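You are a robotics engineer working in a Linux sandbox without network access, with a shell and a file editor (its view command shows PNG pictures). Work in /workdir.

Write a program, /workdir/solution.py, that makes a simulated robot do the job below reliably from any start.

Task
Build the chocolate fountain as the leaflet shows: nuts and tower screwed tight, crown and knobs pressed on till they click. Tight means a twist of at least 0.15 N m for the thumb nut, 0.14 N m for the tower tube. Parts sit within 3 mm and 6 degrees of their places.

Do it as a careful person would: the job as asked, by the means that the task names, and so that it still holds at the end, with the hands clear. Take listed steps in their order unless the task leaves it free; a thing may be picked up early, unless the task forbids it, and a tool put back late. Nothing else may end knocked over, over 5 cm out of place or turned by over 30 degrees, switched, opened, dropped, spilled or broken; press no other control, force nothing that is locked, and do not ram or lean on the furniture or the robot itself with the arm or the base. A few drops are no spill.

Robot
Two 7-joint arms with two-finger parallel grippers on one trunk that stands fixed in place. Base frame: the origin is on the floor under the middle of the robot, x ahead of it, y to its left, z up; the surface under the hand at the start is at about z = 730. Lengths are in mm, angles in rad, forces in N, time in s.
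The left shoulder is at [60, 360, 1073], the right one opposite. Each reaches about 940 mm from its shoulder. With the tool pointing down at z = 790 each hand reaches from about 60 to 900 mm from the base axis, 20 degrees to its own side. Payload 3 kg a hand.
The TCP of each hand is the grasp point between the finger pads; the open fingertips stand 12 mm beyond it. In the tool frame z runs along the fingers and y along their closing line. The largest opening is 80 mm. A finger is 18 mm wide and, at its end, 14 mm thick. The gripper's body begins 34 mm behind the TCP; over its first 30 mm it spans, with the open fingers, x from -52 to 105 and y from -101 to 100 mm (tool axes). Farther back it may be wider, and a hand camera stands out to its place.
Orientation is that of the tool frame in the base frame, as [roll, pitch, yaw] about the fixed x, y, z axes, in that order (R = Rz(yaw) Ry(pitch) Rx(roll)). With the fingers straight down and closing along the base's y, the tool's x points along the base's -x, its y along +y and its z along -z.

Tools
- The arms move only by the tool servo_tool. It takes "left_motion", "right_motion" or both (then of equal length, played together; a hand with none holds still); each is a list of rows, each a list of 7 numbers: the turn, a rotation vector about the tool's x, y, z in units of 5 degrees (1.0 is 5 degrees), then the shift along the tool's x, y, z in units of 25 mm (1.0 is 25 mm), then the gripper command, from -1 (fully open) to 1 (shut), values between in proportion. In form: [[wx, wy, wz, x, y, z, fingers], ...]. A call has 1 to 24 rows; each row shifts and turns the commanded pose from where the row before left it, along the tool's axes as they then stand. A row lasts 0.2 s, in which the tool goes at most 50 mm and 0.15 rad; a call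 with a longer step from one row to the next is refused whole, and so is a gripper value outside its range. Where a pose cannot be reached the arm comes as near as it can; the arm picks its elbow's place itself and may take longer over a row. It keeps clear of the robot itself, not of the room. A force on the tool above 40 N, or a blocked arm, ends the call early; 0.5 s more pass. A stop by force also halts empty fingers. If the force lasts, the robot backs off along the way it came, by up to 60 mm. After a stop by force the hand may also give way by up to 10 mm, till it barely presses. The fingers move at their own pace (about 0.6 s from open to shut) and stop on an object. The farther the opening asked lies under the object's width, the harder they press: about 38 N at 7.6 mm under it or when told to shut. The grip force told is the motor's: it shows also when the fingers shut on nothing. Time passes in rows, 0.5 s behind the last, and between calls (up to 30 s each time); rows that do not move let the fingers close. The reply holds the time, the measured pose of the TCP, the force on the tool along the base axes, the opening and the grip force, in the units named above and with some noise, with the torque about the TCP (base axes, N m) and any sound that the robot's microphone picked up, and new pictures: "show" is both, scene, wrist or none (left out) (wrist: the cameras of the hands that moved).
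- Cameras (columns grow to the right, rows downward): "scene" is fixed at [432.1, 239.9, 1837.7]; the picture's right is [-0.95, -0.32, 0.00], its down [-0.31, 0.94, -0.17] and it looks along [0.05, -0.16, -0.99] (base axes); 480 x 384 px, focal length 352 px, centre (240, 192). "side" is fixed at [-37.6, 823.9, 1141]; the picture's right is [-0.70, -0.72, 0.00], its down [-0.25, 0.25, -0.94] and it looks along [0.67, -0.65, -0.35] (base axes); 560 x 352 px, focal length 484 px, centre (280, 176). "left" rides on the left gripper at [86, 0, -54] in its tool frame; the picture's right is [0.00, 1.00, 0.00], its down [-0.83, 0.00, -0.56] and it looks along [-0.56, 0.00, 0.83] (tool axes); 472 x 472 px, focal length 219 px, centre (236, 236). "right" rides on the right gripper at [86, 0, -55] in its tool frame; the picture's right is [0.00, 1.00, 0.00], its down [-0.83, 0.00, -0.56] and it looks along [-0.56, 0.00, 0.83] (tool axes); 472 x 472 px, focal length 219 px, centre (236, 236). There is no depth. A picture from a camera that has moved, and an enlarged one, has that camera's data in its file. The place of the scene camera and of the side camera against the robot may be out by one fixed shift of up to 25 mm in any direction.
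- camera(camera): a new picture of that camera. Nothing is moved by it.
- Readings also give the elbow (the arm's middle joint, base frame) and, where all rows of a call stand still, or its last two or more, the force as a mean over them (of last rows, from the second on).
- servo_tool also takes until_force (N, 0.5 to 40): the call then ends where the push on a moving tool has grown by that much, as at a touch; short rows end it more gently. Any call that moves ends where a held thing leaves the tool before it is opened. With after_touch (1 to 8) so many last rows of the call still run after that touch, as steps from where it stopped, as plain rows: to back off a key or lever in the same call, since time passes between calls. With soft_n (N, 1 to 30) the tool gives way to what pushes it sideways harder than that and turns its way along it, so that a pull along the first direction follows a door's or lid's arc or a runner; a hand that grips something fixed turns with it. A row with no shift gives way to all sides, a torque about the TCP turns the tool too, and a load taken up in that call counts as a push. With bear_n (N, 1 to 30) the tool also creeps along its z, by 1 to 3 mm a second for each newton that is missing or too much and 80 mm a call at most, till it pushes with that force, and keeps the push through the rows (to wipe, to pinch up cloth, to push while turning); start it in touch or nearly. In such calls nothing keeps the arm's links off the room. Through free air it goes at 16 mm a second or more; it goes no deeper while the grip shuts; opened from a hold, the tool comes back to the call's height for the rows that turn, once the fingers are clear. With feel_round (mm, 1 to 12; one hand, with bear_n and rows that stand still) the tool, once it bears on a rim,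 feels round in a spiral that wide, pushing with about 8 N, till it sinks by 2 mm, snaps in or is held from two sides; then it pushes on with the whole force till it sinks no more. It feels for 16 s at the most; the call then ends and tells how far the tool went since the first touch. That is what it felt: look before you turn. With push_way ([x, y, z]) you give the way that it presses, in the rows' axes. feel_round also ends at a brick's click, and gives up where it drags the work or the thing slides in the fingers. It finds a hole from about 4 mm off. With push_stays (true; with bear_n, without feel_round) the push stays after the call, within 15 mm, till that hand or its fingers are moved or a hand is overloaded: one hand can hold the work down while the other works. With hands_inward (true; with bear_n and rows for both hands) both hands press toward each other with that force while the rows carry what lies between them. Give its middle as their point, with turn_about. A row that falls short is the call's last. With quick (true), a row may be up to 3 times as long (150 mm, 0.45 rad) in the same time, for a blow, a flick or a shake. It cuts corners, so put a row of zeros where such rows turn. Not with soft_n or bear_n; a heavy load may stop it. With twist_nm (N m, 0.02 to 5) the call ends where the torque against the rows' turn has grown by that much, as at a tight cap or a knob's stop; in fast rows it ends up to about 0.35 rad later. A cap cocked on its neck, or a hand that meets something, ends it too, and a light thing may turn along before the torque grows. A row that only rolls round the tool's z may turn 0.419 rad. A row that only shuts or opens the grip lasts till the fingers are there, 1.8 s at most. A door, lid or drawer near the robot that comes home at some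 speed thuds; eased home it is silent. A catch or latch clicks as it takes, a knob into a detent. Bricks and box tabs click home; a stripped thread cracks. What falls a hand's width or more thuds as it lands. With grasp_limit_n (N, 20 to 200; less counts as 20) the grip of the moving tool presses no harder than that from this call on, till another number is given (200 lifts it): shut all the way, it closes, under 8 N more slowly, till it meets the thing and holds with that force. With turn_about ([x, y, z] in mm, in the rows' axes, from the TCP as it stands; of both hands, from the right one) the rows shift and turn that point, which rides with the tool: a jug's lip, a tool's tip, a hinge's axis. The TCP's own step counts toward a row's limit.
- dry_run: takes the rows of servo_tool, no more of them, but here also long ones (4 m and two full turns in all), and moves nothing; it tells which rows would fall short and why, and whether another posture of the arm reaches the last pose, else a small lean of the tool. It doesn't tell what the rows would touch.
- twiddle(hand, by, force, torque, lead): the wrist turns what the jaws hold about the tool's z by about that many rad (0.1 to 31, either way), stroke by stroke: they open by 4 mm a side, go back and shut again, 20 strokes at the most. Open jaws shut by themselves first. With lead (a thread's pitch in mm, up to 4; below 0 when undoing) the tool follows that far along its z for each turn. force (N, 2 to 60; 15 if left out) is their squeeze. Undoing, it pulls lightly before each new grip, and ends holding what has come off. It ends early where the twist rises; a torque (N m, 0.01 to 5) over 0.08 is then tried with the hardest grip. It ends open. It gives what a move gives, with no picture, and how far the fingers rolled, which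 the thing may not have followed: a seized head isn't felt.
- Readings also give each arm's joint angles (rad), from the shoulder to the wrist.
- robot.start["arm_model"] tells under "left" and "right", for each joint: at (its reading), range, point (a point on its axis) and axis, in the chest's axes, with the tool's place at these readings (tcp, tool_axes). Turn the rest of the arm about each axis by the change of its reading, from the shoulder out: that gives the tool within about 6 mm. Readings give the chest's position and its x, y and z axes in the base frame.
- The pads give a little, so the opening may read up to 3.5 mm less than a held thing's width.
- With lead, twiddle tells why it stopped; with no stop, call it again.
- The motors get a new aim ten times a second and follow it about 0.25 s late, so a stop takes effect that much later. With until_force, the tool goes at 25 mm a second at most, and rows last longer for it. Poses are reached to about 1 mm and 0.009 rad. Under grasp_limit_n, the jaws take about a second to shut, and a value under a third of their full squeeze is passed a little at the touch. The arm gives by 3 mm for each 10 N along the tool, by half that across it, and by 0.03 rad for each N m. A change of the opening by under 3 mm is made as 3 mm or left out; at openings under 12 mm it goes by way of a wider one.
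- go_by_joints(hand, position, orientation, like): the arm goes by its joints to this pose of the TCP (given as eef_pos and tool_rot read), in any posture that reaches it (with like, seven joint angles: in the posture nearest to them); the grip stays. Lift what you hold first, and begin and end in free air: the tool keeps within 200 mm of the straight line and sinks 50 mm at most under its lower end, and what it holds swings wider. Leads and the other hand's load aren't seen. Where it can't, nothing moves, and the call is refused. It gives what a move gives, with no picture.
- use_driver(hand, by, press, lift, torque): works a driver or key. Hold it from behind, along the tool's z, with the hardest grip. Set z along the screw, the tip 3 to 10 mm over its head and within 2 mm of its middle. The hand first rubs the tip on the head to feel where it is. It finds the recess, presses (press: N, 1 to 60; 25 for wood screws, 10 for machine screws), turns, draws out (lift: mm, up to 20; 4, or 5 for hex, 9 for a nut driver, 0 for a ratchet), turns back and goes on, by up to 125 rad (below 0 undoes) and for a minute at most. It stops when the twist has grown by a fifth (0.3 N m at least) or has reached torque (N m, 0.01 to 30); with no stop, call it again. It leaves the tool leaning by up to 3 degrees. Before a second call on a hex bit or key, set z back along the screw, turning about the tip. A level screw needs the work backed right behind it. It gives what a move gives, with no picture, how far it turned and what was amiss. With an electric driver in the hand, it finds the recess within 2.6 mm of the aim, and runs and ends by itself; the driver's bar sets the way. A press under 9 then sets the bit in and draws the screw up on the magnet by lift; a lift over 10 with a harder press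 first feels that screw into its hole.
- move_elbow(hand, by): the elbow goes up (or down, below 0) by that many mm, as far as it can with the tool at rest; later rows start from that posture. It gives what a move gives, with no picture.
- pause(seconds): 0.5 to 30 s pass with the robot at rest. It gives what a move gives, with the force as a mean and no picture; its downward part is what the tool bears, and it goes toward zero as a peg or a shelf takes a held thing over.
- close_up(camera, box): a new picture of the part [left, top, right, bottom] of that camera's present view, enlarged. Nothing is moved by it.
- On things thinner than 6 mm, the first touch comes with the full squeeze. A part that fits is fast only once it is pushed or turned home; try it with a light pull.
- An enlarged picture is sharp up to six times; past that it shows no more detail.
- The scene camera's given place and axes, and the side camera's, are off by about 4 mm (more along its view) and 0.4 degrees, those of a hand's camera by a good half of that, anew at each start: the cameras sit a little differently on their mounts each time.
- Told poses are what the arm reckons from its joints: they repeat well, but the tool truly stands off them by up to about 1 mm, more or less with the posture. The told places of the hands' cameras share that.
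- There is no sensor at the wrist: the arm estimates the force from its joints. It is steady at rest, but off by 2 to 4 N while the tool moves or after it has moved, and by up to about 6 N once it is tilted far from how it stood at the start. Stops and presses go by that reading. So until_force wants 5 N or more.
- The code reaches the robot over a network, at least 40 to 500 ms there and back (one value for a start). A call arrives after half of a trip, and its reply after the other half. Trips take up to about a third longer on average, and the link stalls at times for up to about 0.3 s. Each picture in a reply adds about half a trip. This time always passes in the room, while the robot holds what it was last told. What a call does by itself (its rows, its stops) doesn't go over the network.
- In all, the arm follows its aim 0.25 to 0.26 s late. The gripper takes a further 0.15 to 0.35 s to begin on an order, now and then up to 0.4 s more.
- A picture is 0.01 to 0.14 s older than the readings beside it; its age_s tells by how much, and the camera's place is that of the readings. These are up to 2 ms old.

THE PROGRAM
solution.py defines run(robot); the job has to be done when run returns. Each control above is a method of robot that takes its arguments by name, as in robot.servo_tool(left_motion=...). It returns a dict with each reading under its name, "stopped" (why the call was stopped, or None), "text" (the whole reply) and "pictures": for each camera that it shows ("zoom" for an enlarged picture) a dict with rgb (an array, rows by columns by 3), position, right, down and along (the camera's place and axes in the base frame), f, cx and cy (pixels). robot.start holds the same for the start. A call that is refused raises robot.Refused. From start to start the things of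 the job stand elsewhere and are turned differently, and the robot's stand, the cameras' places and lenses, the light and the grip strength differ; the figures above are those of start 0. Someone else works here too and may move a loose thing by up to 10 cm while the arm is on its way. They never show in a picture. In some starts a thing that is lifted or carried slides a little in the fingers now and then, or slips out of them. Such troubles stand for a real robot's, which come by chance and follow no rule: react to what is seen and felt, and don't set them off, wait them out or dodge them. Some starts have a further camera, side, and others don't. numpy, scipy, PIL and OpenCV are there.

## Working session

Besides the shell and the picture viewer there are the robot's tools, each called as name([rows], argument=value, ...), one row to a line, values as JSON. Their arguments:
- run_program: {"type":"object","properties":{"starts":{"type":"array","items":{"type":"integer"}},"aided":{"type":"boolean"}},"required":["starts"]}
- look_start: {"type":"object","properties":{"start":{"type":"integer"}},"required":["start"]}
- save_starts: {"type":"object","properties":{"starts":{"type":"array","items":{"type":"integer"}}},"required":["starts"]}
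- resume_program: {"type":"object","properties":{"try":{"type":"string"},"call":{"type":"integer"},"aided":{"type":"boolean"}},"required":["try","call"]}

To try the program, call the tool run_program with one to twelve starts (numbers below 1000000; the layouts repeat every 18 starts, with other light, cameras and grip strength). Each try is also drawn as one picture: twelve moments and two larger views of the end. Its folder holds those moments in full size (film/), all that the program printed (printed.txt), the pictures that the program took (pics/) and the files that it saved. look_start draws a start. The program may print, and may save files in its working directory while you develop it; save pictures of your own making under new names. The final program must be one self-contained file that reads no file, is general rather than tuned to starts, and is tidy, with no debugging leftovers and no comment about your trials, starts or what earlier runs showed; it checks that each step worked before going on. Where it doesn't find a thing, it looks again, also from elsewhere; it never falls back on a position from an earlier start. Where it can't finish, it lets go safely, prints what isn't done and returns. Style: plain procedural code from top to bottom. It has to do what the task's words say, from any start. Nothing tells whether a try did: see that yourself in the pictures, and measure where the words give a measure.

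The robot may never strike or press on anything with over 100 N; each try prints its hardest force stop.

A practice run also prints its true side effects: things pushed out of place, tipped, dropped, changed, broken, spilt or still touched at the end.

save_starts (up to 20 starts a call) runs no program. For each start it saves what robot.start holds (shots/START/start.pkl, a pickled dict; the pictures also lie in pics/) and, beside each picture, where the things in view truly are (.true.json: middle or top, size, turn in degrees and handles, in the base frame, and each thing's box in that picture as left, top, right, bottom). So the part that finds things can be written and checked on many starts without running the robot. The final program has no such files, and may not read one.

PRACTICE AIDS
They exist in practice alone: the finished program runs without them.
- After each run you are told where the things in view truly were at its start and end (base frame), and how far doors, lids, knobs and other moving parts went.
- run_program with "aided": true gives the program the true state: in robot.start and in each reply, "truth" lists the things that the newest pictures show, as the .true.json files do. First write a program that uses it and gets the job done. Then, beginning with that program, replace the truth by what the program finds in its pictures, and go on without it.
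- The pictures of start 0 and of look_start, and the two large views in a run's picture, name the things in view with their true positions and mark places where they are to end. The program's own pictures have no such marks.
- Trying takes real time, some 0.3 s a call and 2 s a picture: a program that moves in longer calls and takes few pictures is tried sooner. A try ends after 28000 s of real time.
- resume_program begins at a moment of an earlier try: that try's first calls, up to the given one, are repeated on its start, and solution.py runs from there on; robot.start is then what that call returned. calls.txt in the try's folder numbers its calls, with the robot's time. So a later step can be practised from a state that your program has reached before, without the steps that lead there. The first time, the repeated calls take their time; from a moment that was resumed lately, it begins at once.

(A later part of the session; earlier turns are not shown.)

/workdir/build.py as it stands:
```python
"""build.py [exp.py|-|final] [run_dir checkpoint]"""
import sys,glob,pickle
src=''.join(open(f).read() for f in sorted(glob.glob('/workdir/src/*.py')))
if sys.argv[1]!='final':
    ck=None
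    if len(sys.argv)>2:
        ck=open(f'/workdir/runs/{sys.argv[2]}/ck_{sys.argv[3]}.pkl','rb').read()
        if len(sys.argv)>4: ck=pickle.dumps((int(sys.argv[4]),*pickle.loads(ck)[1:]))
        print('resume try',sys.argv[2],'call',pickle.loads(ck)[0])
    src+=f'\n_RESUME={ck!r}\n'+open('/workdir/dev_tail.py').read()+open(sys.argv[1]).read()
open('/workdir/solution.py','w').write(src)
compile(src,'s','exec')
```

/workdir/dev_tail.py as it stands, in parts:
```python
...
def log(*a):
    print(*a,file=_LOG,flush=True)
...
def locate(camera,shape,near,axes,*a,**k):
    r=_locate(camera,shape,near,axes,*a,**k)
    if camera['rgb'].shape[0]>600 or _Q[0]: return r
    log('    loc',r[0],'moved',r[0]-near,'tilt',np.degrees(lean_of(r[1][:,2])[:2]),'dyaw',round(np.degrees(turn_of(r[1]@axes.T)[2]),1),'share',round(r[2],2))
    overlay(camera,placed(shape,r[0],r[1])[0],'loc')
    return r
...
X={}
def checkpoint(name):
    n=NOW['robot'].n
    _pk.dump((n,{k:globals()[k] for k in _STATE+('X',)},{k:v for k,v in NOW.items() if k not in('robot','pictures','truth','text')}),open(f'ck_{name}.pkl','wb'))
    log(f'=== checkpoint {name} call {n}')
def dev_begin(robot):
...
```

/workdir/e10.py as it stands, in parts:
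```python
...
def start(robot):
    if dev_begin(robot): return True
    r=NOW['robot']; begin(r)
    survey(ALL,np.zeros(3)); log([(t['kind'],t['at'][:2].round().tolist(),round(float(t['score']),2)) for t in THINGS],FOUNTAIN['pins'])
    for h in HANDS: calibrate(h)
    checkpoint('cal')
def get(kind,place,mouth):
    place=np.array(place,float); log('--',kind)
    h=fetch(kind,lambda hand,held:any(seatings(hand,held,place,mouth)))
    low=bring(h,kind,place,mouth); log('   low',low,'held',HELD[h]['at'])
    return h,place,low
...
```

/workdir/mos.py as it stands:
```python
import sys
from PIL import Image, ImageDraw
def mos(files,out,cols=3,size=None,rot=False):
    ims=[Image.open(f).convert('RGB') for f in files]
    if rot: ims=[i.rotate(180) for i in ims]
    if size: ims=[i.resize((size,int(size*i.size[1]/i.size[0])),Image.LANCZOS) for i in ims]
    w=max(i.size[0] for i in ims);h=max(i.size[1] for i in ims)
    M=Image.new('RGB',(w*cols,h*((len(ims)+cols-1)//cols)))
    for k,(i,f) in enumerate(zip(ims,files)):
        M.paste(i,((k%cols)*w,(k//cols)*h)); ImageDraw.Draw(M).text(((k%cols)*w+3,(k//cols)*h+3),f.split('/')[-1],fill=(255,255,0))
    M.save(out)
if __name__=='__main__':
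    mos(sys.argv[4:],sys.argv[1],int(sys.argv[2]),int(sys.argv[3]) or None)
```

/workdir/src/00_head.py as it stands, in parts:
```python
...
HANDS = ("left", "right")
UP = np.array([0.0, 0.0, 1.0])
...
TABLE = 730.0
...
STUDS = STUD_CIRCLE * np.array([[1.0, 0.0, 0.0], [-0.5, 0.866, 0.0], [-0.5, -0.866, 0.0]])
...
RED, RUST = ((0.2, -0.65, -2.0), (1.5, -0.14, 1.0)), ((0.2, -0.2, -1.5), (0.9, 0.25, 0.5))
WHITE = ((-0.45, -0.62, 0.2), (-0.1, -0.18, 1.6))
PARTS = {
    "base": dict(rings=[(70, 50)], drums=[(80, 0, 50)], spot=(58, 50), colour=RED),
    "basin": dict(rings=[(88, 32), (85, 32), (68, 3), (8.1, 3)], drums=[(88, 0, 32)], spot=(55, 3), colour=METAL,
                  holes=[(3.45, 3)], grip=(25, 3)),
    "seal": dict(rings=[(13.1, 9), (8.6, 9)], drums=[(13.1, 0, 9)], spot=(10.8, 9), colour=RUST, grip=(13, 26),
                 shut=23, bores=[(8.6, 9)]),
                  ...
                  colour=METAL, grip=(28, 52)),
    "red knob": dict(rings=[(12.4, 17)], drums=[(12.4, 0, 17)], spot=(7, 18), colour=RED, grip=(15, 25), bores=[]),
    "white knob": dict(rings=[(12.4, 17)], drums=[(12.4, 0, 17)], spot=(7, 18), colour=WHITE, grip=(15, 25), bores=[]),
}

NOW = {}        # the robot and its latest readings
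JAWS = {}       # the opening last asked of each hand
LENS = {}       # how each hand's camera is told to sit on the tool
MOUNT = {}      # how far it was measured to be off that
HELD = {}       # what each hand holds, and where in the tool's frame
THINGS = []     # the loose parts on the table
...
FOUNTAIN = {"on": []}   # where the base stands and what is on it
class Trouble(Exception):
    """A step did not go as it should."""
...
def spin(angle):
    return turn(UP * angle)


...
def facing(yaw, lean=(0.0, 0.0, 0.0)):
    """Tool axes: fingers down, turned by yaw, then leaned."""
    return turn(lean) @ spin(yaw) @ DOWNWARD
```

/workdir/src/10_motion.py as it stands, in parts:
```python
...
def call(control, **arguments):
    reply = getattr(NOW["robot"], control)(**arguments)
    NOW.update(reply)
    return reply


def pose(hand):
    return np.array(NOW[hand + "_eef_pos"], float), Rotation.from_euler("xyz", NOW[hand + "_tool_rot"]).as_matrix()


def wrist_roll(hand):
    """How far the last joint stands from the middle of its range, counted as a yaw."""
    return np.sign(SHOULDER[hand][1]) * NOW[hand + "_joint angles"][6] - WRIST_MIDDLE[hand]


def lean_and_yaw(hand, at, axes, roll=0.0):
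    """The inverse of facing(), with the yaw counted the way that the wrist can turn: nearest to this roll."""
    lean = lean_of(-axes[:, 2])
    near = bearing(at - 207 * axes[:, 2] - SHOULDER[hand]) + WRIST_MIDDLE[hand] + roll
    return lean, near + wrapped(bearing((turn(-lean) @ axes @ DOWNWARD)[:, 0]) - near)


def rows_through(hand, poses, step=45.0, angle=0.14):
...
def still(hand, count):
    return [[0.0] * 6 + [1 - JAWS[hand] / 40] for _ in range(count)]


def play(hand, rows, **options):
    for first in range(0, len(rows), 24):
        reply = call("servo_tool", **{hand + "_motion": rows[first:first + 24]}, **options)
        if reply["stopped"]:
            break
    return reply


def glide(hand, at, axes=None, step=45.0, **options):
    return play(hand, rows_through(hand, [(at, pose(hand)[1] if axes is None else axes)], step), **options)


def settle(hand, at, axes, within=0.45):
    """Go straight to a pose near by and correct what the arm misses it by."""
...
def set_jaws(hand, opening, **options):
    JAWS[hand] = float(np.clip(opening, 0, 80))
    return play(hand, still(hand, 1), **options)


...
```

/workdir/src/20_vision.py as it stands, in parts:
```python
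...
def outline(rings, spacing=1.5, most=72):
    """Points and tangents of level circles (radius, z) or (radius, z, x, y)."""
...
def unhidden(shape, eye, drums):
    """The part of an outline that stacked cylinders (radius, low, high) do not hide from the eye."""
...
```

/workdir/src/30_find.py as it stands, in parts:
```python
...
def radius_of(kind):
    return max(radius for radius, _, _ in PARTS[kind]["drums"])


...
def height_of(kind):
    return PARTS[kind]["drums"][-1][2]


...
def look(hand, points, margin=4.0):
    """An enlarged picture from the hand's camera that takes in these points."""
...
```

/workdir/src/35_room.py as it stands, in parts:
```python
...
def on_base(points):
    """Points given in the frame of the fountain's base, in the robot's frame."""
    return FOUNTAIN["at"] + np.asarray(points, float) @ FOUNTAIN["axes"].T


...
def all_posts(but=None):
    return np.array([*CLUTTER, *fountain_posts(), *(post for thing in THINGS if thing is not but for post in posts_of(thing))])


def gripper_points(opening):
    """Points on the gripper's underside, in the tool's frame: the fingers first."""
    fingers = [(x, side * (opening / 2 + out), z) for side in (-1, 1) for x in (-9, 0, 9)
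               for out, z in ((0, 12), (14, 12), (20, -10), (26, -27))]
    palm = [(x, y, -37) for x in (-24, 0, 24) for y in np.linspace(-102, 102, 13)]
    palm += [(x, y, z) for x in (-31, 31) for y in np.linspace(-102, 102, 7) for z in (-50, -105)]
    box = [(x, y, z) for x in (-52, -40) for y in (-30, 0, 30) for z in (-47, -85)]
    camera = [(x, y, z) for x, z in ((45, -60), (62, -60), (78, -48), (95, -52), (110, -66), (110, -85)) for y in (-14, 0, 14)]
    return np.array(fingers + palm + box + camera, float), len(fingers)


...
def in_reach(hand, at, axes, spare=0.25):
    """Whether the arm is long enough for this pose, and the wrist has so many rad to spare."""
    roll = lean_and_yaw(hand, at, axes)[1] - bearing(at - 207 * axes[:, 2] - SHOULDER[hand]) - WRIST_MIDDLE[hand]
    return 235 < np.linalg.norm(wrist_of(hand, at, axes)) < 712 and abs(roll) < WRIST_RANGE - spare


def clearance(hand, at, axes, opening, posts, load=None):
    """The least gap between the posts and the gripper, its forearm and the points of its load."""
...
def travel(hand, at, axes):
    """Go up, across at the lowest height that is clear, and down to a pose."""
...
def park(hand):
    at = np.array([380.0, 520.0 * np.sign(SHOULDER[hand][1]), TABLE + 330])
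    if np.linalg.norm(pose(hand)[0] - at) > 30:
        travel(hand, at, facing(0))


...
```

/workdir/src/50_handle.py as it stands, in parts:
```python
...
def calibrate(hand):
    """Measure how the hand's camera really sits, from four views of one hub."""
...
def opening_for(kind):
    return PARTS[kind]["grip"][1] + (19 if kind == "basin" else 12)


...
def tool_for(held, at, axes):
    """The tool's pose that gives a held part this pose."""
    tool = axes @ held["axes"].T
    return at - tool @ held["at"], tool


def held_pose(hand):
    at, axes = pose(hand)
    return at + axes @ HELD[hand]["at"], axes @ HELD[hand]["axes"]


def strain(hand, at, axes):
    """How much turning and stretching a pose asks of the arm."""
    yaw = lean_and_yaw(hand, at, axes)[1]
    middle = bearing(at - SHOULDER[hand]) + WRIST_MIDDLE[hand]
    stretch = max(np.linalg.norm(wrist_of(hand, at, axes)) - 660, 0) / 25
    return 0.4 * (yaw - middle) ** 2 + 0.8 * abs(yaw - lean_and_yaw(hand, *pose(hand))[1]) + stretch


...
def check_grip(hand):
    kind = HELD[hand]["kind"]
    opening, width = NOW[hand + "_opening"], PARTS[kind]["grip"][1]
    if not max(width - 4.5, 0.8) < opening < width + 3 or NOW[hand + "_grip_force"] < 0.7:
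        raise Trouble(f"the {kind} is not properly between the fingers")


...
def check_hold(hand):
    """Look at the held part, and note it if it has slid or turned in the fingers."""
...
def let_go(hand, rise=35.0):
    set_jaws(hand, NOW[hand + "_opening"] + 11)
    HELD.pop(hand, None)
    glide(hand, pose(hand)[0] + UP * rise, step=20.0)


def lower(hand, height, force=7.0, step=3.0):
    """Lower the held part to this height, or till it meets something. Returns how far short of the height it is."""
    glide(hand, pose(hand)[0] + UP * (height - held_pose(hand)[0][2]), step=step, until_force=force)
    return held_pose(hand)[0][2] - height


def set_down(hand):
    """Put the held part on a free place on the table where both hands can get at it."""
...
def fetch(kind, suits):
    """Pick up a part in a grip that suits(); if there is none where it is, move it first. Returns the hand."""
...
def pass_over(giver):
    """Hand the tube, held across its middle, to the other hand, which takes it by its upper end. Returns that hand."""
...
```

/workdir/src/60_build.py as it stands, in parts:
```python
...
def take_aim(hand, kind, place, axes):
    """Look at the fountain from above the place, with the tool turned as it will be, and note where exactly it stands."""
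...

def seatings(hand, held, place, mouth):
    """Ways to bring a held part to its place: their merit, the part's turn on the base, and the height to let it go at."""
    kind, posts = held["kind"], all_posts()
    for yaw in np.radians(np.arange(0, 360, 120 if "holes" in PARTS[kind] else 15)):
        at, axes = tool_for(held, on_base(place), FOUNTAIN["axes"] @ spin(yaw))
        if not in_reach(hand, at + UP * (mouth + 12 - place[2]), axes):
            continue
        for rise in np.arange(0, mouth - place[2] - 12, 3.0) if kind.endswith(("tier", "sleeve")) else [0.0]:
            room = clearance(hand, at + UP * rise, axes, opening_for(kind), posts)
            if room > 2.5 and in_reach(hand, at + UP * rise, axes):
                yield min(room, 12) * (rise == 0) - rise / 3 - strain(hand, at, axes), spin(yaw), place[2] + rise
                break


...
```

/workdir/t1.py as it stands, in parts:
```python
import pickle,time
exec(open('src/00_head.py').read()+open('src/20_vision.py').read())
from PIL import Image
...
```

View /workdir/runs/025_start0/film.png

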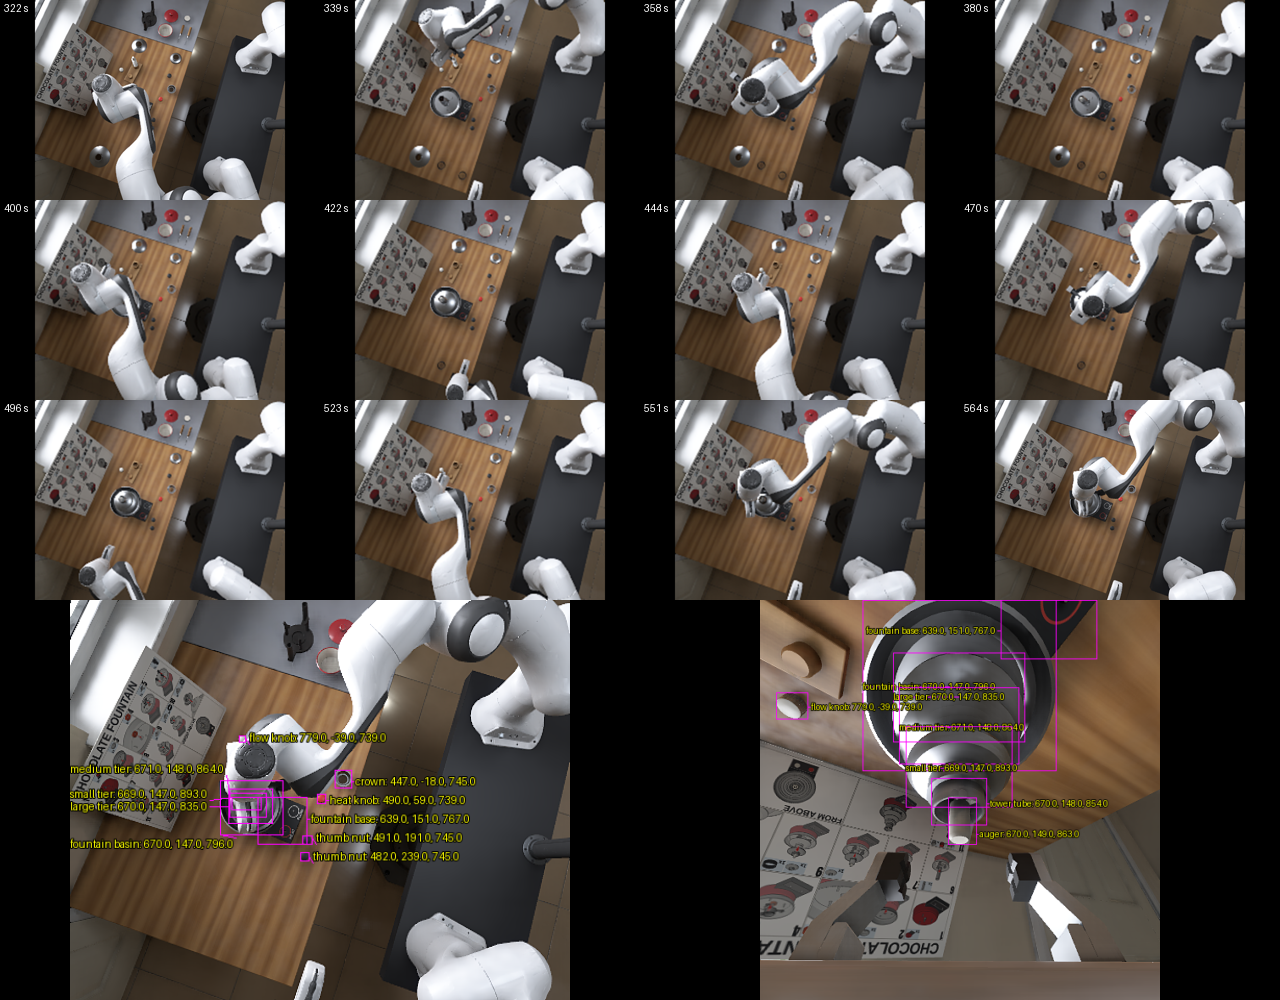

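```bash
cd /workdir; python3 - <<'EOF'
import re
def sub(f,a,b,n=1):
    s=open(f).read(); assert s.count(a)>=1,(f,a); open(f,'w').write(s.replace(a,b) if n==0 else s.replace(a,b,n))
sub('src/00_head.py','''NOW = {} ''','''# The leaflet's steps: the part, its place on the base, and the height at which it first meets what is there.
# The knobs go on the pins of their colour. Threads: pitch, length, and the twist to tighten them with (N m).
STEPS = [("basin", 50 * UP, 75), ("seal", 53 * UP, 75), ("foot", 53 * UP, 75),
         *(("thumb nut", stud + 57 * UP, 70) for stud in STUDS), ("tube", 62 * UP, 76), ("auger", 62 * UP, 187),
         ("large tier", 91.3 * UP, 207), ("sleeve", 118.3 * UP, 207), ("medium tier", 121.3 * UP, 207),
         ("sleeve", 146.3 * UP, 207), ("small tier", 151.4 * UP, 207), ("crown", 177 * UP, 207),
         ("red knob", 24 * UP, 35), ("white knob", 24 * UP, 35)]
THREADS = {"thumb nut": (0.8, 5.0, 0.27), "tube": (2.8, 8.0, 0.25)}

NOW = {} ''')
sub('src/10_motion.py','''    NOW.update(reply)
''','''    NOW.update(reply)
    NOW["sounds"] += " ".join(line for line in reply["text"].splitlines() if line.startswith("heard"))
''')
sub('src/35_room.py','''    palm += [(x, y, z) for x in (-31, 31)''','''    palm += [(x, y, -37) for x in np.linspace(-24, 24, 7) for y in (-17, -8, 0, 8, 17)]
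    palm += [(x, y, z) for x in (-31, 31)''')
sub('src/00_head.py','spot=(7, 18), colour=RED, grip=(15, 25)','spot=(7, 18), colour=RED, grip=(18, 25)')
sub('src/00_head.py','spot=(7, 18), colour=WHITE, grip=(15, 25)','spot=(7, 18), colour=WHITE, grip=(18, 25)')
s=open('src/60_build.py').read()
i=s.index('def seatings'); 
new='''def seatings(hand, held, place, mouth, margin):
    """Ways to bring a held part to its place: their merit, the part's turn on the base, and the height to let it go at."""
    kind, posts = held["kind"], all_posts()
    for yaw in np.radians(np.arange(0, 360, 120 if "holes" in PARTS[kind] else 15)):
        at, axes = tool_for(held, on_base(place), FOUNTAIN["axes"] @ spin(yaw))
        if not in_reach(hand, at + UP * (mouth + 12 - place[2]), axes, 0.1 * margin):
            continue
        for rise in np.arange(0, mouth - place[2] - 12, 3.0) if kind.endswith(("tier", "sleeve")) else [0.0]:
            room = clearance(hand, at + UP * rise, axes, opening_for(kind), posts)
            if room > (2.5 if rise else margin) and in_reach(hand, at + UP * rise, axes, 0.1 * margin):
                yield min(room, 12) * (rise == 0) - rise / 3 - strain(hand, at, axes), spin(yaw), place[2] + rise
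                break


def bring(hand, kind, place, mouth):
    """Carry the held part to just above where it first meets the fountain. Returns the height to lower it to."""
    ways = list(seatings(hand, HELD[hand], place, mouth, 0.5))
    if not ways:
        raise Trouble(f"the {kind} cannot be brought to its place")
    _, turned, lowest = max(ways, key=lambda way: way[0])
    take_aim(hand, kind, place, tool_for(HELD[hand], on_base(place), FOUNTAIN["axes"] @ turned)[1])
    check_hold(hand)
    above = on_base(np.append(place[:2], mouth + 5)), FOUNTAIN["axes"] @ turned
    travel(hand, *tool_for(HELD[hand], *above))
    check_hold(hand)
    settle(hand, *tool_for(HELD[hand], *above))
    return TABLE + lowest


def insert(hand, height):
    """Lower the held part into its place, feeling round for the way in if it stands on a rim."""
    kind = HELD[hand]["kind"]
    loose = kind.endswith(("tier", "sleeve"))
    if lower(hand, height - (0 if loose else 3), step=2.0) > 6:
        down = -UP @ pose(hand)[1]
        play(hand, still(hand, 3), bear_n=8, feel_round=3, push_way=[float(each) for each in down])
    check_grip(hand)
    if held_pose(hand)[0][2] > height + 4:
        raise Trouble(f"the {kind} does not go into its place")


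def screw_home(hand, kind):
    """Turn the part between the fingers till it is tight."""
    pitch, length, torque = THREADS[kind]
    for _ in range(int(length / pitch) + 2):
        reply = call("twiddle", hand=hand, by=12.0, force=30, torque=torque, lead=pitch)
        if reply["stopped"]:
            break
    JAWS[hand] = NOW[hand + "_opening"]
    del HELD[hand]
    at, axes = pose(hand)
    excess = wrist_roll(hand) - np.clip(wrist_roll(hand), -2, 2)
    play(hand, rows_through(hand, [(at + 35 * UP, axes), (at + 35 * UP, spin(-excess) @ axes)], 20.0) + still(hand, 2))
    if "twist" not in (reply["stopped"] or ""):
        raise Trouble(f"the {kind} did not get tight")


def clicked():
    return "snap" in NOW["sounds"] or "click" in NOW["sounds"]


def press_home(hand, kind, place):
    """Press the held part on till it clicks: in the grip, and if that will not do, with the fingertips on its top."""
    NOW["sounds"] = ""
    for force in (7, 15):
        if not clicked():
            lower(hand, TABLE + place[2] - 6, force, 1.5)
    let_go(hand)
    if not clicked():
        top = on_base(place) + UP * (height_of(kind) + 12)
        set_jaws(hand, max(2 * radius_of(kind) - 17, 0) * (kind == "crown"))
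        settle(hand, top + 14 * UP, facing(lean_and_yaw(hand, *pose(hand))[1]))
        for force in (15, 30):
            if not clicked():
                glide(hand, top - 12 * UP, step=1.5, until_force=force)
        glide(hand, top + 20 * UP)
        set_jaws(hand, opening_for(kind))
    if not clicked():
        raise Trouble(f"the {kind} did not click")


def check_seat(hand, kind, place):
    """Look at a part that was let go of, and make sure that it sits at its place."""
    at, axes = pose(hand)
    eye = (at + axes @ LENS[hand]["at"] - on_base(place)) @ FOUNTAIN["axes"]
    column = [(radius, low + there[2] - place[2], high + there[2] - place[2])
              for name, there in FOUNTAIN["on"] if name in ("tube", "auger") for radius, low, high in PARTS[name]["drums"]]
    shape = outline(PARTS[kind]["rings"])
    if not place[:2].any():
        shape = unhidden(shape, eye, [(1, 0, 1), *column])
    camera = look(hand, on_base(shape[0] + place), 14)
    at, _, share = locate(camera, shape, on_base(place), FOUNTAIN["axes"], (1, 1, 10, 0, 0, 0))
    if share < 0.3 or np.linalg.norm(at - on_base(place)) > 3:
        raise Trouble(f"the {kind} does not sit at its place")


def fit(kind, place, mouth):
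    """Do one step of the leaflet."""
    place = place + FOUNTAIN["pins"].get(kind, 0)
    hand = fetch(kind, lambda hand, held: abs(held["axes"][2, 2]) < 0.5 or any(seatings(hand, held, place, mouth, 2.5)))
    if abs(HELD[hand]["axes"][2, 2]) < 0.5:
        hand = pass_over(hand)
    lowest = bring(hand, kind, place, mouth)
    if kind in THREADS:
        insert(hand, lowest + THREADS[kind][1])
        screw_home(hand, kind)
    elif kind.endswith(("crown", "knob")):
        press_home(hand, kind, place)
    else:
        insert(hand, lowest)
        let_go(hand)
    check_seat(hand, kind, place)
    FOUNTAIN["on"].append((kind, place))


# ---------------------------------------------------------------- the job

def begin(robot):
    NOW.update(robot.start, robot=robot, sounds="")
    for hand in HANDS:
        picture, (at, axes) = robot.start["pictures"][hand], pose(hand)
        LENS[hand] = {"at": (np.array(picture["position"]) - at) @ axes, "f": picture["f"],
                      "axes": axes.T @ np.column_stack([picture["right"], picture["down"], picture["along"]]),
                      "centre": np.array([picture["cx"], picture["cy"]], float), "size": np.array(picture["rgb"].shape[1::-1], float)}
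        MOUNT[hand], JAWS[hand] = np.zeros(6), 80.0


def clear_hands():
    """Put down what the hands hold, and take them away from the table."""
    for hand in sorted(HANDS, key=lambda hand: hand not in HELD):
        at = pose(hand)[0]
        try:
            if hand in HELD:
                glide(hand, np.append(at[:2], max(at[2] + 20, TABLE + 260)), step=15.0)
                check_hold(hand)
                set_down(hand)
        except Trouble as trouble:
            print(trouble)
            let_go(hand)
        park(hand)


def run(robot):
    begin(robot)
    for shift in 3 * [(0, 0, 0), (60, 50, 0), (-30, -60, -30), (90, -20, -40)]:
        try:
            survey([kind for kind, _, _ in STEPS[len(FOUNTAIN["on"]):]], np.array(shift, float))
            for hand in HANDS:
                if not MOUNT[hand].any():
                    calibrate(hand)
            for step in STEPS[len(FOUNTAIN["on"]):]:
                fit(*step)
        except (Trouble, robot.Refused) as trouble:
            print(trouble)
        clear_hands()
        if len(FOUNTAIN["on"]) == len(STEPS):
            print("The fountain is built.")
            return
    print("Not fitted:", ", ".join(kind for kind, _, _ in STEPS[len(FOUNTAIN["on"]):]))
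'''
open('src/60_build.py','w').write(s[:i]+new)
EOF
cat > e11.py <<'EOF'
import traceback
QUICK=True
_fit=fit
def fit(kind,place,mouth):
    log('--',kind,'t',NOW['t'])
    try: _fit(kind,place,mouth)
    except Trouble as e:
        log('!! TROUBLE',e); X['n']=X.get('n',0)+1
        if X['n']>=3: raise RuntimeError('dev stop')
        raise
    checkpoint(f'{len(FOUNTAIN["on"]):02d}')
_survey=survey
def survey(w,s):
    _survey(w,s); log('SURVEY',[(t['kind'],t['at'][:2].round().tolist(),round(float(t['score']),2)) for t in THINGS],'MISSING',[k for k in set(w) if w.count(k)>sum(t['kind']==k for t in THINGS)])
_screw=screw_home
def screw_home(hand,kind):
    if QUICK and kind=='thumb nut' and len(FOUNTAIN['on'])!=3+int(LENS['left']['f'])%3:
        call("twiddle",hand=hand,by=5.0,force=30,torque=0.27,lead=0.8); JAWS[hand]=NOW[hand+'_opening']; del HELD[hand]; X['loose']=1
        at, axes = pose(hand); excess = wrist_roll(hand) - np.clip(wrist_roll(hand), -2, 2)
        play(hand, rows_through(hand, [(at + 35 * UP, axes), (at + 35 * UP, spin(-excess) @ axes)], 20.0) + still(hand, 2)); return
    _screw(hand,kind)
_seat=check_seat
def check_seat(hand,kind,place):
    try: _seat(hand,kind,place)
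    except Trouble as e: log('?? SEAT',e,'(loose)'*X.get('loose',0))
    X['loose']=0
_run=run
_begin=begin
def begin(robot):
    if not _RESUME: _begin(robot)
def run(robot):
    dev_begin(robot); NOW['sounds']=''
    try: _run(NOW['robot'])
    except Exception: log(traceback.format_exc()[-900:]); print('EXC',traceback.format_exc()[-200:])
    log('END',len(FOUNTAIN['on']),NOW['t'])
EOF
python3 build.py e11.py
```

```text
(no output)
```

run_program(starts=[0,1,2,3])

```text
start 0: the program ran to its end; ended at 722 s after 215 calls; force stops 0; side effects: none; picture: runs/027_start0/film.png
truly, at the start (base frame, mm): fountain base middle [639.0, 150.0, 767.0], turned -93.0 degrees; fountain basin middle [546.0, 359.0, 746.0], turned -90.0 degrees; shaft seal middle [808.0, 211.0, 734.0], turned -132.0 degrees; tower foot middle [747.0, 308.0, 741.0], turned -159.0 degrees; auger middle [700.0, -89.0, 814.0], turned -97.0 degrees; large tier middle [717.0, 490.0, 743.0], turned -103.0 degrees; spacer sleeve middle [448.0, 507.0, 737.0], turned 115.0 degrees; medium tier middle [731.0, -229.0, 742.0], turned 170.0 degrees; spacer sleeve middle [581.0, 494.0, 737.0], turned 118.0 degrees; small tier middle [483.0, -222.0, 741.0], turned 45.0 degrees; thumb nut middle [491.0, 191.0, 745.0], turned 139.0 degrees; thumb nut middle [482.0, 239.0, 745.0], turned 177.0 degrees; thumb nut middle [485.0, -94.0, 745.0], turned 112.0 degrees; tower tube middle [563.0, -50.0, 750.0], turned 117.0 degrees; crown middle [447.0, -18.0, 745.0], turned -8.0 degrees; heat knob middle [490.0, 59.0, 739.0], turned 150.0 degrees
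truly, at the end (base frame, mm): fountain base middle [640.0, 151.0, 767.0], turned -94.0 degrees; fountain basin middle [670.0, 147.0, 796.0], turned -94.0 degrees; shaft seal middle [671.0, 148.0, 787.0], turned -107.0 degrees; tower foot middle [682.0, 147.0, 794.0], turned -94.0 degrees; auger middle [700.0, -93.0, 814.0], turned -96.0 degrees; large tier middle [717.0, 490.0, 743.0], turned -103.0 degrees; spacer sleeve middle [448.0, 507.0, 737.0], turned 115.0 degrees; medium tier middle [731.0, -229.0, 742.0], turned 170.0 degrees; spacer sleeve middle [581.0, 494.0, 737.0], turned 118.0 degrees; small tier middle [483.0, -222.0, 741.0], turned 45.0 degrees; thumb nut middle [651.0, 188.0, 806.0], turned -152.0 degrees; thumb nut middle [646.0, 112.0, 806.0], turned -94.0 degrees; thumb nut middle [714.0, 145.0, 802.0], turned 74.0 degrees; tower tube middle [671.0, 148.0, 854.0], turned -109.0 degrees; crown middle [447.0, -18.0, 745.0], turned -8.0 degrees; heat knob middle [490.0, 59.0, 739.0], turned 150.0 degrees
there is no room to take a close look
the auger was not found
EXC , in run
    fit(*step)
    ~~~^^^^^^^
  File "solution.py", line 1404, in fit
    if X['n']>=3: raise RuntimeError('dev stop')
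                  ^^^^^^^^^^^^^^^^^^^^^^^^^^^^^^
RuntimeError: dev stop

start 1: the program ran to its end; ended at 549 s after 168 calls; force stops 0; side effects: none; picture: runs/027_start1/film.png
truly, at the start (base frame, mm): fountain base middle [689.0, -69.0, 767.0], turned -82.0 degrees; fountain basin middle [549.0, 199.0, 746.0], turned -87.0 degrees; shaft seal middle [515.0, -78.0, 734.0], turned 11.0 degrees; tower foot middle [821.0, 89.0, 741.0], turned 0.0 degrees; auger middle [836.0, -295.0, 814.0], turned -69.0 degrees; large tier middle [842.0, 248.0, 743.0], turned 13.0 degrees; spacer sleeve middle [509.0, 340.0, 737.0], turned -60.0 degrees; medium tier middle [853.0, -415.0, 742.0], turned -153.0 degrees; spacer sleeve middle [670.0, 336.0, 737.0], turned -91.0 degrees; small tier middle [589.0, -257.0, 741.0], turned -112.0 degrees; thumb nut middle [548.0, -378.0, 745.0], turned -27.0 degrees; thumb nut middle [733.0, -206.0, 745.0], turned -22.0 degrees; thumb nut middle [719.0, -481.0, 745.0], turned 96.0 degrees; tower tube middle [654.0, -466.0, 750.0], turned -164.0 degrees; crown middle [725.0, -344.0, 745.0], turned 175.0 degrees; heat knob middle [842.0, -116.0, 739.0], turned -162.0 degrees
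truly, at the end (base frame, mm): fountain base middle [689.0, -69.0, 767.0], turned -82.0 degrees; fountain basin middle [549.0, 199.0, 746.0], turned -87.0 degrees; shaft seal middle [515.0, -78.0, 734.0], turned 11.0 degrees; tower foot middle [821.0, 89.0, 741.0], turned 0.0 degrees; auger middle [836.0, -295.0, 814.0], turned -69.0 degrees; large tier middle [842.0, 248.0, 743.0], turned 13.0 degrees; spacer sleeve middle [509.0, 340.0, 737.0], turned -60.0 degrees; medium tier middle [853.0, -415.0, 742.0], turned -153.0 degrees; spacer sleeve middle [670.0, 336.0, 737.0], turned -91.0 degrees; small tier middle [589.0, -257.0, 741.0], turned -112.0 degrees; thumb nut middle [548.0, -378.0, 745.0], turned -27.0 degrees; thumb nut middle [733.0, -206.0, 745.0], turned -22.0 degrees; thumb nut middle [719.0, -481.0, 745.0], turned 96.0 degrees; tower tube middle [654.0, -466.0, 750.0], turned -164.0 degrees; crown middle [725.0, -344.0, 745.0], turned 175.0 degrees; heat knob middle [842.0, -116.0, 739.0], turned -162.0 degrees
the left camera has nothing to be measured on
the left camera has nothing to be measured on
the left camera has nothing to be measured on
the left camera has nothing to be measured on
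the left camera has nothing to be measured on
the left camera has nothing to be measured on
the left camera has nothing to be measured on
the left camera has nothing to be measured on
the left camera has nothing to be measured on
the left camera has nothing to be measured on
the left camera has nothing to be measured on
the left camera has nothing to be measured on
Not fitted: basin, seal, foot, thumb nut, thumb nut, thumb nut, tube, auger, large tier, sleeve, medium tier, sleeve, small tier, crown, red knob, white knob

start 2: the program ran to its end; ended at 525 s after 186 calls; force stops 0; side effects: none; picture: runs/027_start2/film.png
truly, at the start (base frame, mm): fountain base middle [615.0, 40.0, 767.0], turned -100.0 degrees; fountain basin middle [496.0, 259.0, 746.0], turned -90.0 degrees; shaft seal middle [440.0, -63.0, 734.0], turned -67.0 degrees; tower foot middle [688.0, 240.0, 741.0], turned 68.0 degrees; auger middle [640.0, -191.0, 814.0], turned -77.0 degrees; large tier middle [746.0, 422.0, 743.0], turned 102.0 degrees; spacer sleeve middle [461.0, 399.0, 737.0], turned 167.0 degrees; medium tier middle [530.0, -321.0, 742.0], turned -35.0 degrees; spacer sleeve middle [388.0, 442.0, 737.0], turned -84.0 degrees; small tier middle [511.0, -147.0, 741.0], turned -69.0 degrees; thumb nut middle [452.0, 2.0, 745.0], turned 120.0 degrees; thumb nut middle [457.0, 61.0, 745.0], turned -161.0 degrees; thumb nut middle [389.0, -192.0, 745.0], turned 171.0 degrees; tower tube middle [847.0, -170.0, 750.0], turned -1.0 degrees; crown middle [777.0, -257.0, 745.0], turned 114.0 degrees; heat knob middle [407.0, -317.0, 739.0], turned 49.0 degrees
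truly, at the end (base frame, mm): fountain base middle [614.0, 39.0, 767.0], turned -100.0 degrees; fountain basin middle [644.0, 32.0, 796.0], turned -100.0 degrees; shaft seal middle [645.0, 33.0, 787.0], turned -68.0 degrees; tower foot middle [641.0, 44.0, 794.0], turned 20.0 degrees; auger middle [640.0, -191.0, 814.0], turned -77.0 degrees; large tier middle [746.0, 422.0, 743.0], turned 102.0 degrees; spacer sleeve middle [461.0, 399.0, 737.0], turned 167.0 degrees; medium tier middle [530.0, -321.0, 742.0], turned -35.0 degrees; spacer sleeve middle [388.0, 442.0, 737.0], turned -84.0 degrees; small tier middle [511.0, -147.0, 741.0], turned -69.0 degrees; thumb nut middle [688.0, 25.0, 803.0], turned 1.0 degrees; thumb nut middle [630.0, 75.0, 806.0], turned -23.0 degrees; thumb nut middle [616.0, 0.0, 806.0], turned -97.0 degrees; tower tube middle [847.0, -170.0, 750.0], turned -1.0 degrees; crown middle [777.0, -257.0, 745.0], turned 114.0 degrees; heat knob middle [407.0, -317.0, 739.0], turned 49.0 degrees
no hand can get at the tube
no hand can get at the tube
EXC , in run
    fit(*step)
    ~~~^^^^^^^
  File "solution.py", line 1404, in fit
    if X['n']>=3: raise RuntimeError('dev stop')
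                  ^^^^^^^^^^^^^^^^^^^^^^^^^^^^^^
RuntimeError: dev stop

start 3: the program ran to its end; ended at 199 s after 78 calls; force stops 0; side effects: none; picture: runs/027_start3/film.png
truly, at the start (base frame, mm): fountain base middle [535.0, -1.0, 767.0], turned -90.0 degrees; fountain basin middle [446.0, 194.0, 746.0], turned 83.0 degrees; shaft seal middle [697.0, 19.0, 734.0], turned -86.0 degrees; tower foot middle [642.0, 169.0, 741.0], turned 154.0 degrees; auger middle [630.0, -225.0, 814.0], turned -114.0 degrees; large tier middle [707.0, 336.0, 743.0], turned 148.0 degrees; spacer sleeve middle [367.0, 400.0, 737.0], turned -144.0 degrees; medium tier middle [621.0, -337.0, 742.0], turned 4.0 degrees; spacer sleeve middle [561.0, 381.0, 737.0], turned 148.0 degrees; small tier middle [478.0, -379.0, 741.0], turned 69.0 degrees; thumb nut middle [369.0, -322.0, 745.0], turned -170.0 degrees; thumb nut middle [515.0, -180.0, 745.0], turned -111.0 degrees; thumb nut middle [356.0, -75.0, 745.0], turned -32.0 degrees; tower tube middle [377.0, -2.0, 750.0], turned 180.0 degrees; crown middle [489.0, -270.0, 745.0], turned 98.0 degrees; heat knob middle [414.0, -202.0, 739.0], turned 65.0 degrees
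truly, at the end (base frame, mm): fountain base middle [535.0, -1.0, 767.0], turned -90.0 degrees; fountain basin middle [566.0, -2.0, 796.0], turned 31.0 degrees; shaft seal middle [697.0, 19.0, 734.0], turned -86.0 degrees; tower foot middle [642.0, 169.0, 741.0], turned 154.0 degrees; auger middle [630.0, -225.0, 814.0], turned -114.0 degrees; large tier middle [707.0, 336.0, 743.0], turned 148.0 degrees; spacer sleeve middle [367.0, 400.0, 737.0], turned -144.0 degrees; medium tier middle [621.0, -337.0, 742.0], turned 4.0 degrees; spacer sleeve middle [561.0, 381.0, 737.0], turned 148.0 degrees; small tier middle [478.0, -379.0, 741.0], turned 69.0 degrees; thumb nut middle [369.0, -322.0, 745.0], turned -170.0 degrees; thumb nut middle [515.0, -180.0, 745.0], turned -111.0 degrees; thumb nut middle [356.0, -75.0, 745.0], turned -32.0 degrees; tower tube middle [377.0, -2.0, 750.0], turned 180.0 degrees; crown middle [489.0, -270.0, 745.0], turned 98.0 degrees; heat knob middle [414.0, -202.0, 739.0], turned 65.0 degrees
no hand can get at the seal
no hand can get at the seal
EXC , in run
    fit(*step)
    ~~~^^^^^^^
  File "solution.py", line 1404, in fit
    if X['n']>=3: raise RuntimeError('dev stop')
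                  ^^^^^^^^^^^^^^^^^^^^^^^^^^^^^^
RuntimeError: dev stop
```

```bash
cd /workdir; cat > lg.sh <<'EOF'
#!/bin/bash
# brief log
grep -E '^(--|!!|\?\?|SURVEY|END|Traceback)|stopped|heard|twidd|REFUSED|fall short|out of reach' runs/$1/log.txt | sed -E 's/ M\[[^]]*\]//; s/the force on the tool changed by as much as was asked.*/force/; s/SURVEY.*MISSING/SURVEY MISSING/' | cut -c1-${2:-170}
EOF
chmod +x lg.sh; ./lg.sh 027_start0; sed -n '/-- auger/,/TROUBLE/p' runs/027_start0/log.txt | head -12 | cut -c1-200
```

```text
SURVEY MISSING []
-- basin t 82.2
!! TROUBLE there is no room to take a close look
SURVEY MISSING ['auger']
-- basin t 138.1
-- seal t 169.2
#86 servo left=16 until_force=7.0 t202 [670.6 148.3 795.6] F[-1.4 -0.1  1. ] o25.1 g7.0 stopped in row 16 (left hand): force
-- foot t 204.0
#105 servo left=16 until_force=7.0 t230 [671.  148.2 803.5] F[-0.4  0.4  1.3] o41.9 g38.3 stopped in row 16 (left hand): force
-- thumb nut t 233.0
#123 servo left=8 until_force=7.0 t259 [715.4 146.7 822.3] F[-0.4 -0.8  1.3] o23.8 g37.6 stopped in row 8 (left hand): force
#124 twidd by=12.0 force=30 torque=0.27 lead=0.8 t310 [714.3 146.2 820.5] F[-1.5  0.6  0.3] o38.0 g0.1 fingers rolled: 12.008 | strokes: 5
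#125 twidd by=12.0 force=30 torque=0.27 lead=0.8 t361 [714.6 146.4 819.6] F[-1.1  0.1  0.9] o38.0 g0.2 fingers rolled: 12.008 | strokes: 6
#126 twidd by=12.0 force=30 torque=0.27 lead=0.8 t414 [714.6 146.9 820. ] F[0.9 0.7 1.1] o38.0 g0.0 fingers rolled: 12.008 | strokes: 6
#127 twidd by=12.0 force=30 torque=0.27 lead=0.8 t430 [714.2 146.1 820. ] F[-0.6  0.1 -0.4] o37.6 g0.0 fingers rolled: 1.99 | strokes: 3 | stopped: the twist at the wrist
-- thumb nut t 432.0
#144 servo left=9 until_force=7.0 t457 [651.6 187.8 822.9] F[-1.  -0.5  0.7] o23.4 g37.8 stopped in row 9 (left hand): force
#145 twidd by=5.0 force=30 torque=0.27 lead=0.8 t476 [650.7 187.9 822.4] F[-0.5  0.9  0.2] o36.6 g0.1 fingers rolled: 4.992 | strokes: 3
?? SEAT the thumb nut does not sit at its place (loose)
-- thumb nut t 477.6
#163 servo left=8 until_force=7.0 t501 [646.8 110.8 823.4] F[-1.3 -0.1 -0.2] o23.8 g37.9 stopped in row 8 (left hand): force
#164 twidd by=5.0 force=30 torque=0.27 lead=0.8 t520 [646.9 112.1 822.8] F[-0.7 -0.6 -1. ] o36.6 g0.1 fingers rolled: 4.992 | strokes: 3
?? SEAT the thumb nut does not sit at its place (loose)
-- tube t 521.9
#193 servo left=7 until_force=7.0 t574 [671.6 148.3 912.1] F[0.5 0.6 1.1] o33.7 g37.8 stopped in row 7 (left hand): force
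#194 twidd by=12.0 force=30 torque=0.25 lead=2.8 t626 [671.3 148.  906.9] F[ 0.   1.2 -0.7] o51.5 g0.0 fingers rolled: 12.008 | strokes: 6
#195 twidd by=12.0 force=30 torque=0.25 lead=2.8 t668 [670.9 147.9 904. ] F[0.3 0.9 0.4] o51.5 g0.1 fingers rolled: 6.789 | strokes: 5 | stopped: the twist at the wrist r
-- auger t 669.3
!! TROUBLE the auger was not found
SURVEY MISSING ['medium tier']
-- auger t 715.5
!! TROUBLE the auger is not where it was seen
Traceback (most recent call last):
END 7 721.0
-- auger t 669.3
!! TROUBLE the auger was not found
-- auger t 715.5
#213 dry every row is in reach
#214 servo left=19 t721 [698.7 -94.8 930.2] F[-0.2 -0.1 -1.1] M[-0.09  0.09 -0.31] o79.5 g0.1 
    find auger [697.98 -92.36 742.01] moved [-2.47  1.32  0.  ] share 0.19
!! TROUBLE the auger is not where it was seen
```

```bash
cd /workdir; sed -n '1,/TROUBLE/p' runs/027_start0/log.txt | cut -c1-170 | grep -v '^#.*g0.[012] $' | tail -22; grep SURVEY runs/027_start0/log.txt | cut -c1-900; ls runs/027_start0/o21*; cat sh.sh; cat t10.py
```

```text
SURVEY [('auger', [699.0, -90.0], 0.64), ('red knob', [489.0, 59.0], 0.91), ('seal', [807.0, 208.0], 0.86), ('white knob', [780.0, -44.0], 0.85), ('small tier', [480.0, -
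    loc [713.3  488.77 759.76] moved [-1.9  -0.31  2.76] tilt [-0. -0.] dyaw -0.0 share 0.94
    mount left [ 0.   -1.33  1.95] [0.03 0.   0.  ] misfit 0.65
    loc [715.88 493.7  757.99] moved [2.58 4.93 0.99] tilt [-0.  0.] dyaw 0.0 share 0.95
    mount left [1.33 1.23 4.26] [-0.04  0.07  0.02] misfit 1.42
    loc [716.93 489.67 757.55] moved [ 1.05 -4.03  0.55] tilt [0. 0.] dyaw 0.0 share 0.78
    mount left [1.28 1.24 4.45] [-0.03  0.09  0.03] misfit 1.48
    loc [717.49 489.46 757.33] moved [ 0.57 -0.22  0.33] tilt [-0.  0.] dyaw 0.0 share 0.69
    mount left [1.68 1.24 4.85] [-0.06  0.01 -0.04] misfit 1.62
    loc [ 480.69 -224.01  753.41] moved [ 0.94 -1.63  0.41] tilt [-0.  0.] dyaw -0.0 share 0.88
    mount right [-0.   -0.2   0.29] [0. 0. 0.] misfit 0.1
    loc [ 479.96 -221.01  753.78] moved [-0.73  3.    0.78] tilt [ 0. -0.] dyaw -0.0 share 0.76
    mount right [0.29 1.23 1.78] [-0.04  0.02  0.01] misfit 0.59
    loc [ 481.73 -222.45  753.61] moved [ 1.77 -1.44  0.61] tilt [-0.  0.] dyaw -0.0 share 0.92
    mount right [0.01 1.24 2.09] [-0.    0.11  0.03] misfit 0.73
    loc [ 482.55 -222.34  753.15] moved [0.82 0.11 0.15] tilt [-0.  0.] dyaw -0.0 share 0.85
    mount right [0.41 1.5  2.57] [ 0.02  0.04 -0.19] misfit 1.05
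-- basin t 82.2
#32 dry every row is in reach
!! TROUBLE there is no room to take a close look
SURVEY [('auger', [699.0, -90.0], 0.64), ('red knob', [489.0, 59.0], 0.91), ('seal', [807.0, 208.0], 0.86), ('white knob', [780.0, -44.0], 0.85), ('small tier', [480.0, -222.0], 0.84), ('large tier', [715.0, 489.0], 0.84), ('foot', [742.0, 316.0], 0.82), ('thumb nut', [483.0, -94.0], 0.82), ('basin', [544.0, 357.0], 0.81), ('thumb nut', [479.0, 236.0], 0.8), ('thumb nut', [488.0, 187.0], 0.79), ('sleeve', [579.0, 492.0], 0.75), ('sleeve', [445.0, 506.0], 0.74), ('crown', [445.0, -17.0], 0.69), ('medium tier', [728.0, -230.0], 0.54), ('tube', [510.0, -84.0], 0.95)] MISSING []
SURVEY [('red knob', [492.0, 57.0], 0.92), ('basin', [547.0, 358.0], 0.9), ('white knob', [782.0, -40.0], 0.88), ('foot', [744.0, 318.0], 0.84), ('thumb nut', [492.0, 190.0], 0.84), ('large tier', [717.0, 489.0], 0.83), ('seal', [809.0, 211.0], 0.82), ('thumb nut', [485.0, -95.0], 0.81), ('small tier', [482.0, -222.0], 0.81), ('crown', [446.0, -18.0], 0.78), ('sleeve', [449.0, 506.0], 0.76), ('thumb nut', [483.0, 238.0], 0.76), ('sleeve', [582.0, 493.0], 0.75), ('medium tier', [730.0, -229.0], 0.58), ('tube', [511.0, -84.0], 0.83)] MISSING ['auger']
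SURVEY [('auger', [700.0, -94.0], 0.36), ('white knob', [781.0, -39.0], 0.89), ('large tier', [716.0, 489.0], 0.81), ('red knob', [492.0, 57.0], 0.8), ('sleeve', [448.0, 506.0], 0.78), ('sleeve', [581.0, 493.0], 0.75), ('crown', [810.0, 105.0], 0.72), ('small tier', [482.0, -223.0], 0.68)] MISSING ['medium tier']
runs/027_start0/o215_075_find.jpg
#!/bin/bash
# sh.sh run cols size pattern
cd /workdir/runs/$1; python3 ../../mos.py ../../v/a.png $2 $3 ${@:4}
exec(open('off.py').read())
import sys
ALL=['basin','seal','foot']+['thumb nut']*3+['tube','auger','large tier','sleeve','medium tier','sleeve','small tier','crown','red knob','white knob']
NM={'base':'fountain base','basin':'fountain basin','seal':'shaft seal','foot':'tower foot','tube':'tower tube','sleeve':'spacer sleeve','red knob':'heat knob'}
def load(f):
    views,L=pickle.load(open(f,'rb')); LENS.update(L)
    for h in HANDS:
        for c in views[h]: c['rgb']=c['rgb'].astype(np.float32)
    return views
def plot(name,extra=()):
    im=np.full((800,1400,3),255,np.uint8)
    P=lambda x,y:(int(700-y),int(1050-x))
    for col,posts in (((0,0,255),CLUTTER),((0,150,0),fountain_posts()),((255,0,0),[p for t in THINGS for p in posts_of(t)])):
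        for x,y,r,t in posts: cv2.circle(im,P(x,y),int(r),col if col[2]==0 else (0,int(max(0,255-(t-730)*1.5)),255),1 if col[2]==0 else -1)
    return im
if __name__=='__main__':
  ims=[]
  for f in sys.argv[1:]:
    s=int(f.split('start')[1].split('/')[0]); t=time.time(); FOUNTAIN.clear(); FOUNTAIN['on']=[]
    views=load(f+'/survey.pkl'); take_stock(views,ALL); tr=truth(s)
    def err(f):
        c=middle_of(f)
        return min([apart(c,t['centre']) for t in tr if t['name']==NM.get(f['kind'],f['kind'])],default=-1)
    b=[t for t in tr if t['name']=='fountain base'][0]
    print(s,len(THINGS),round(time.time()-t),'base yaw err',round(np.degrees(wrapped(bearing(FOUNTAIN['axes'][:,0])-np.radians(b['yaw']+90)))),'clutter',len(CLUTTER),'stand',len(FOUNTAIN.get('stand',[])),[(t['kind'][:6],round(err(t)),round(float(t['score']),2)) for t in THINGS])
    ims.append(cv2.resize(plot(s),None,fx=.5,fy=.5,interpolation=cv2.INTER_AREA))
  sheet(ims,2)
```

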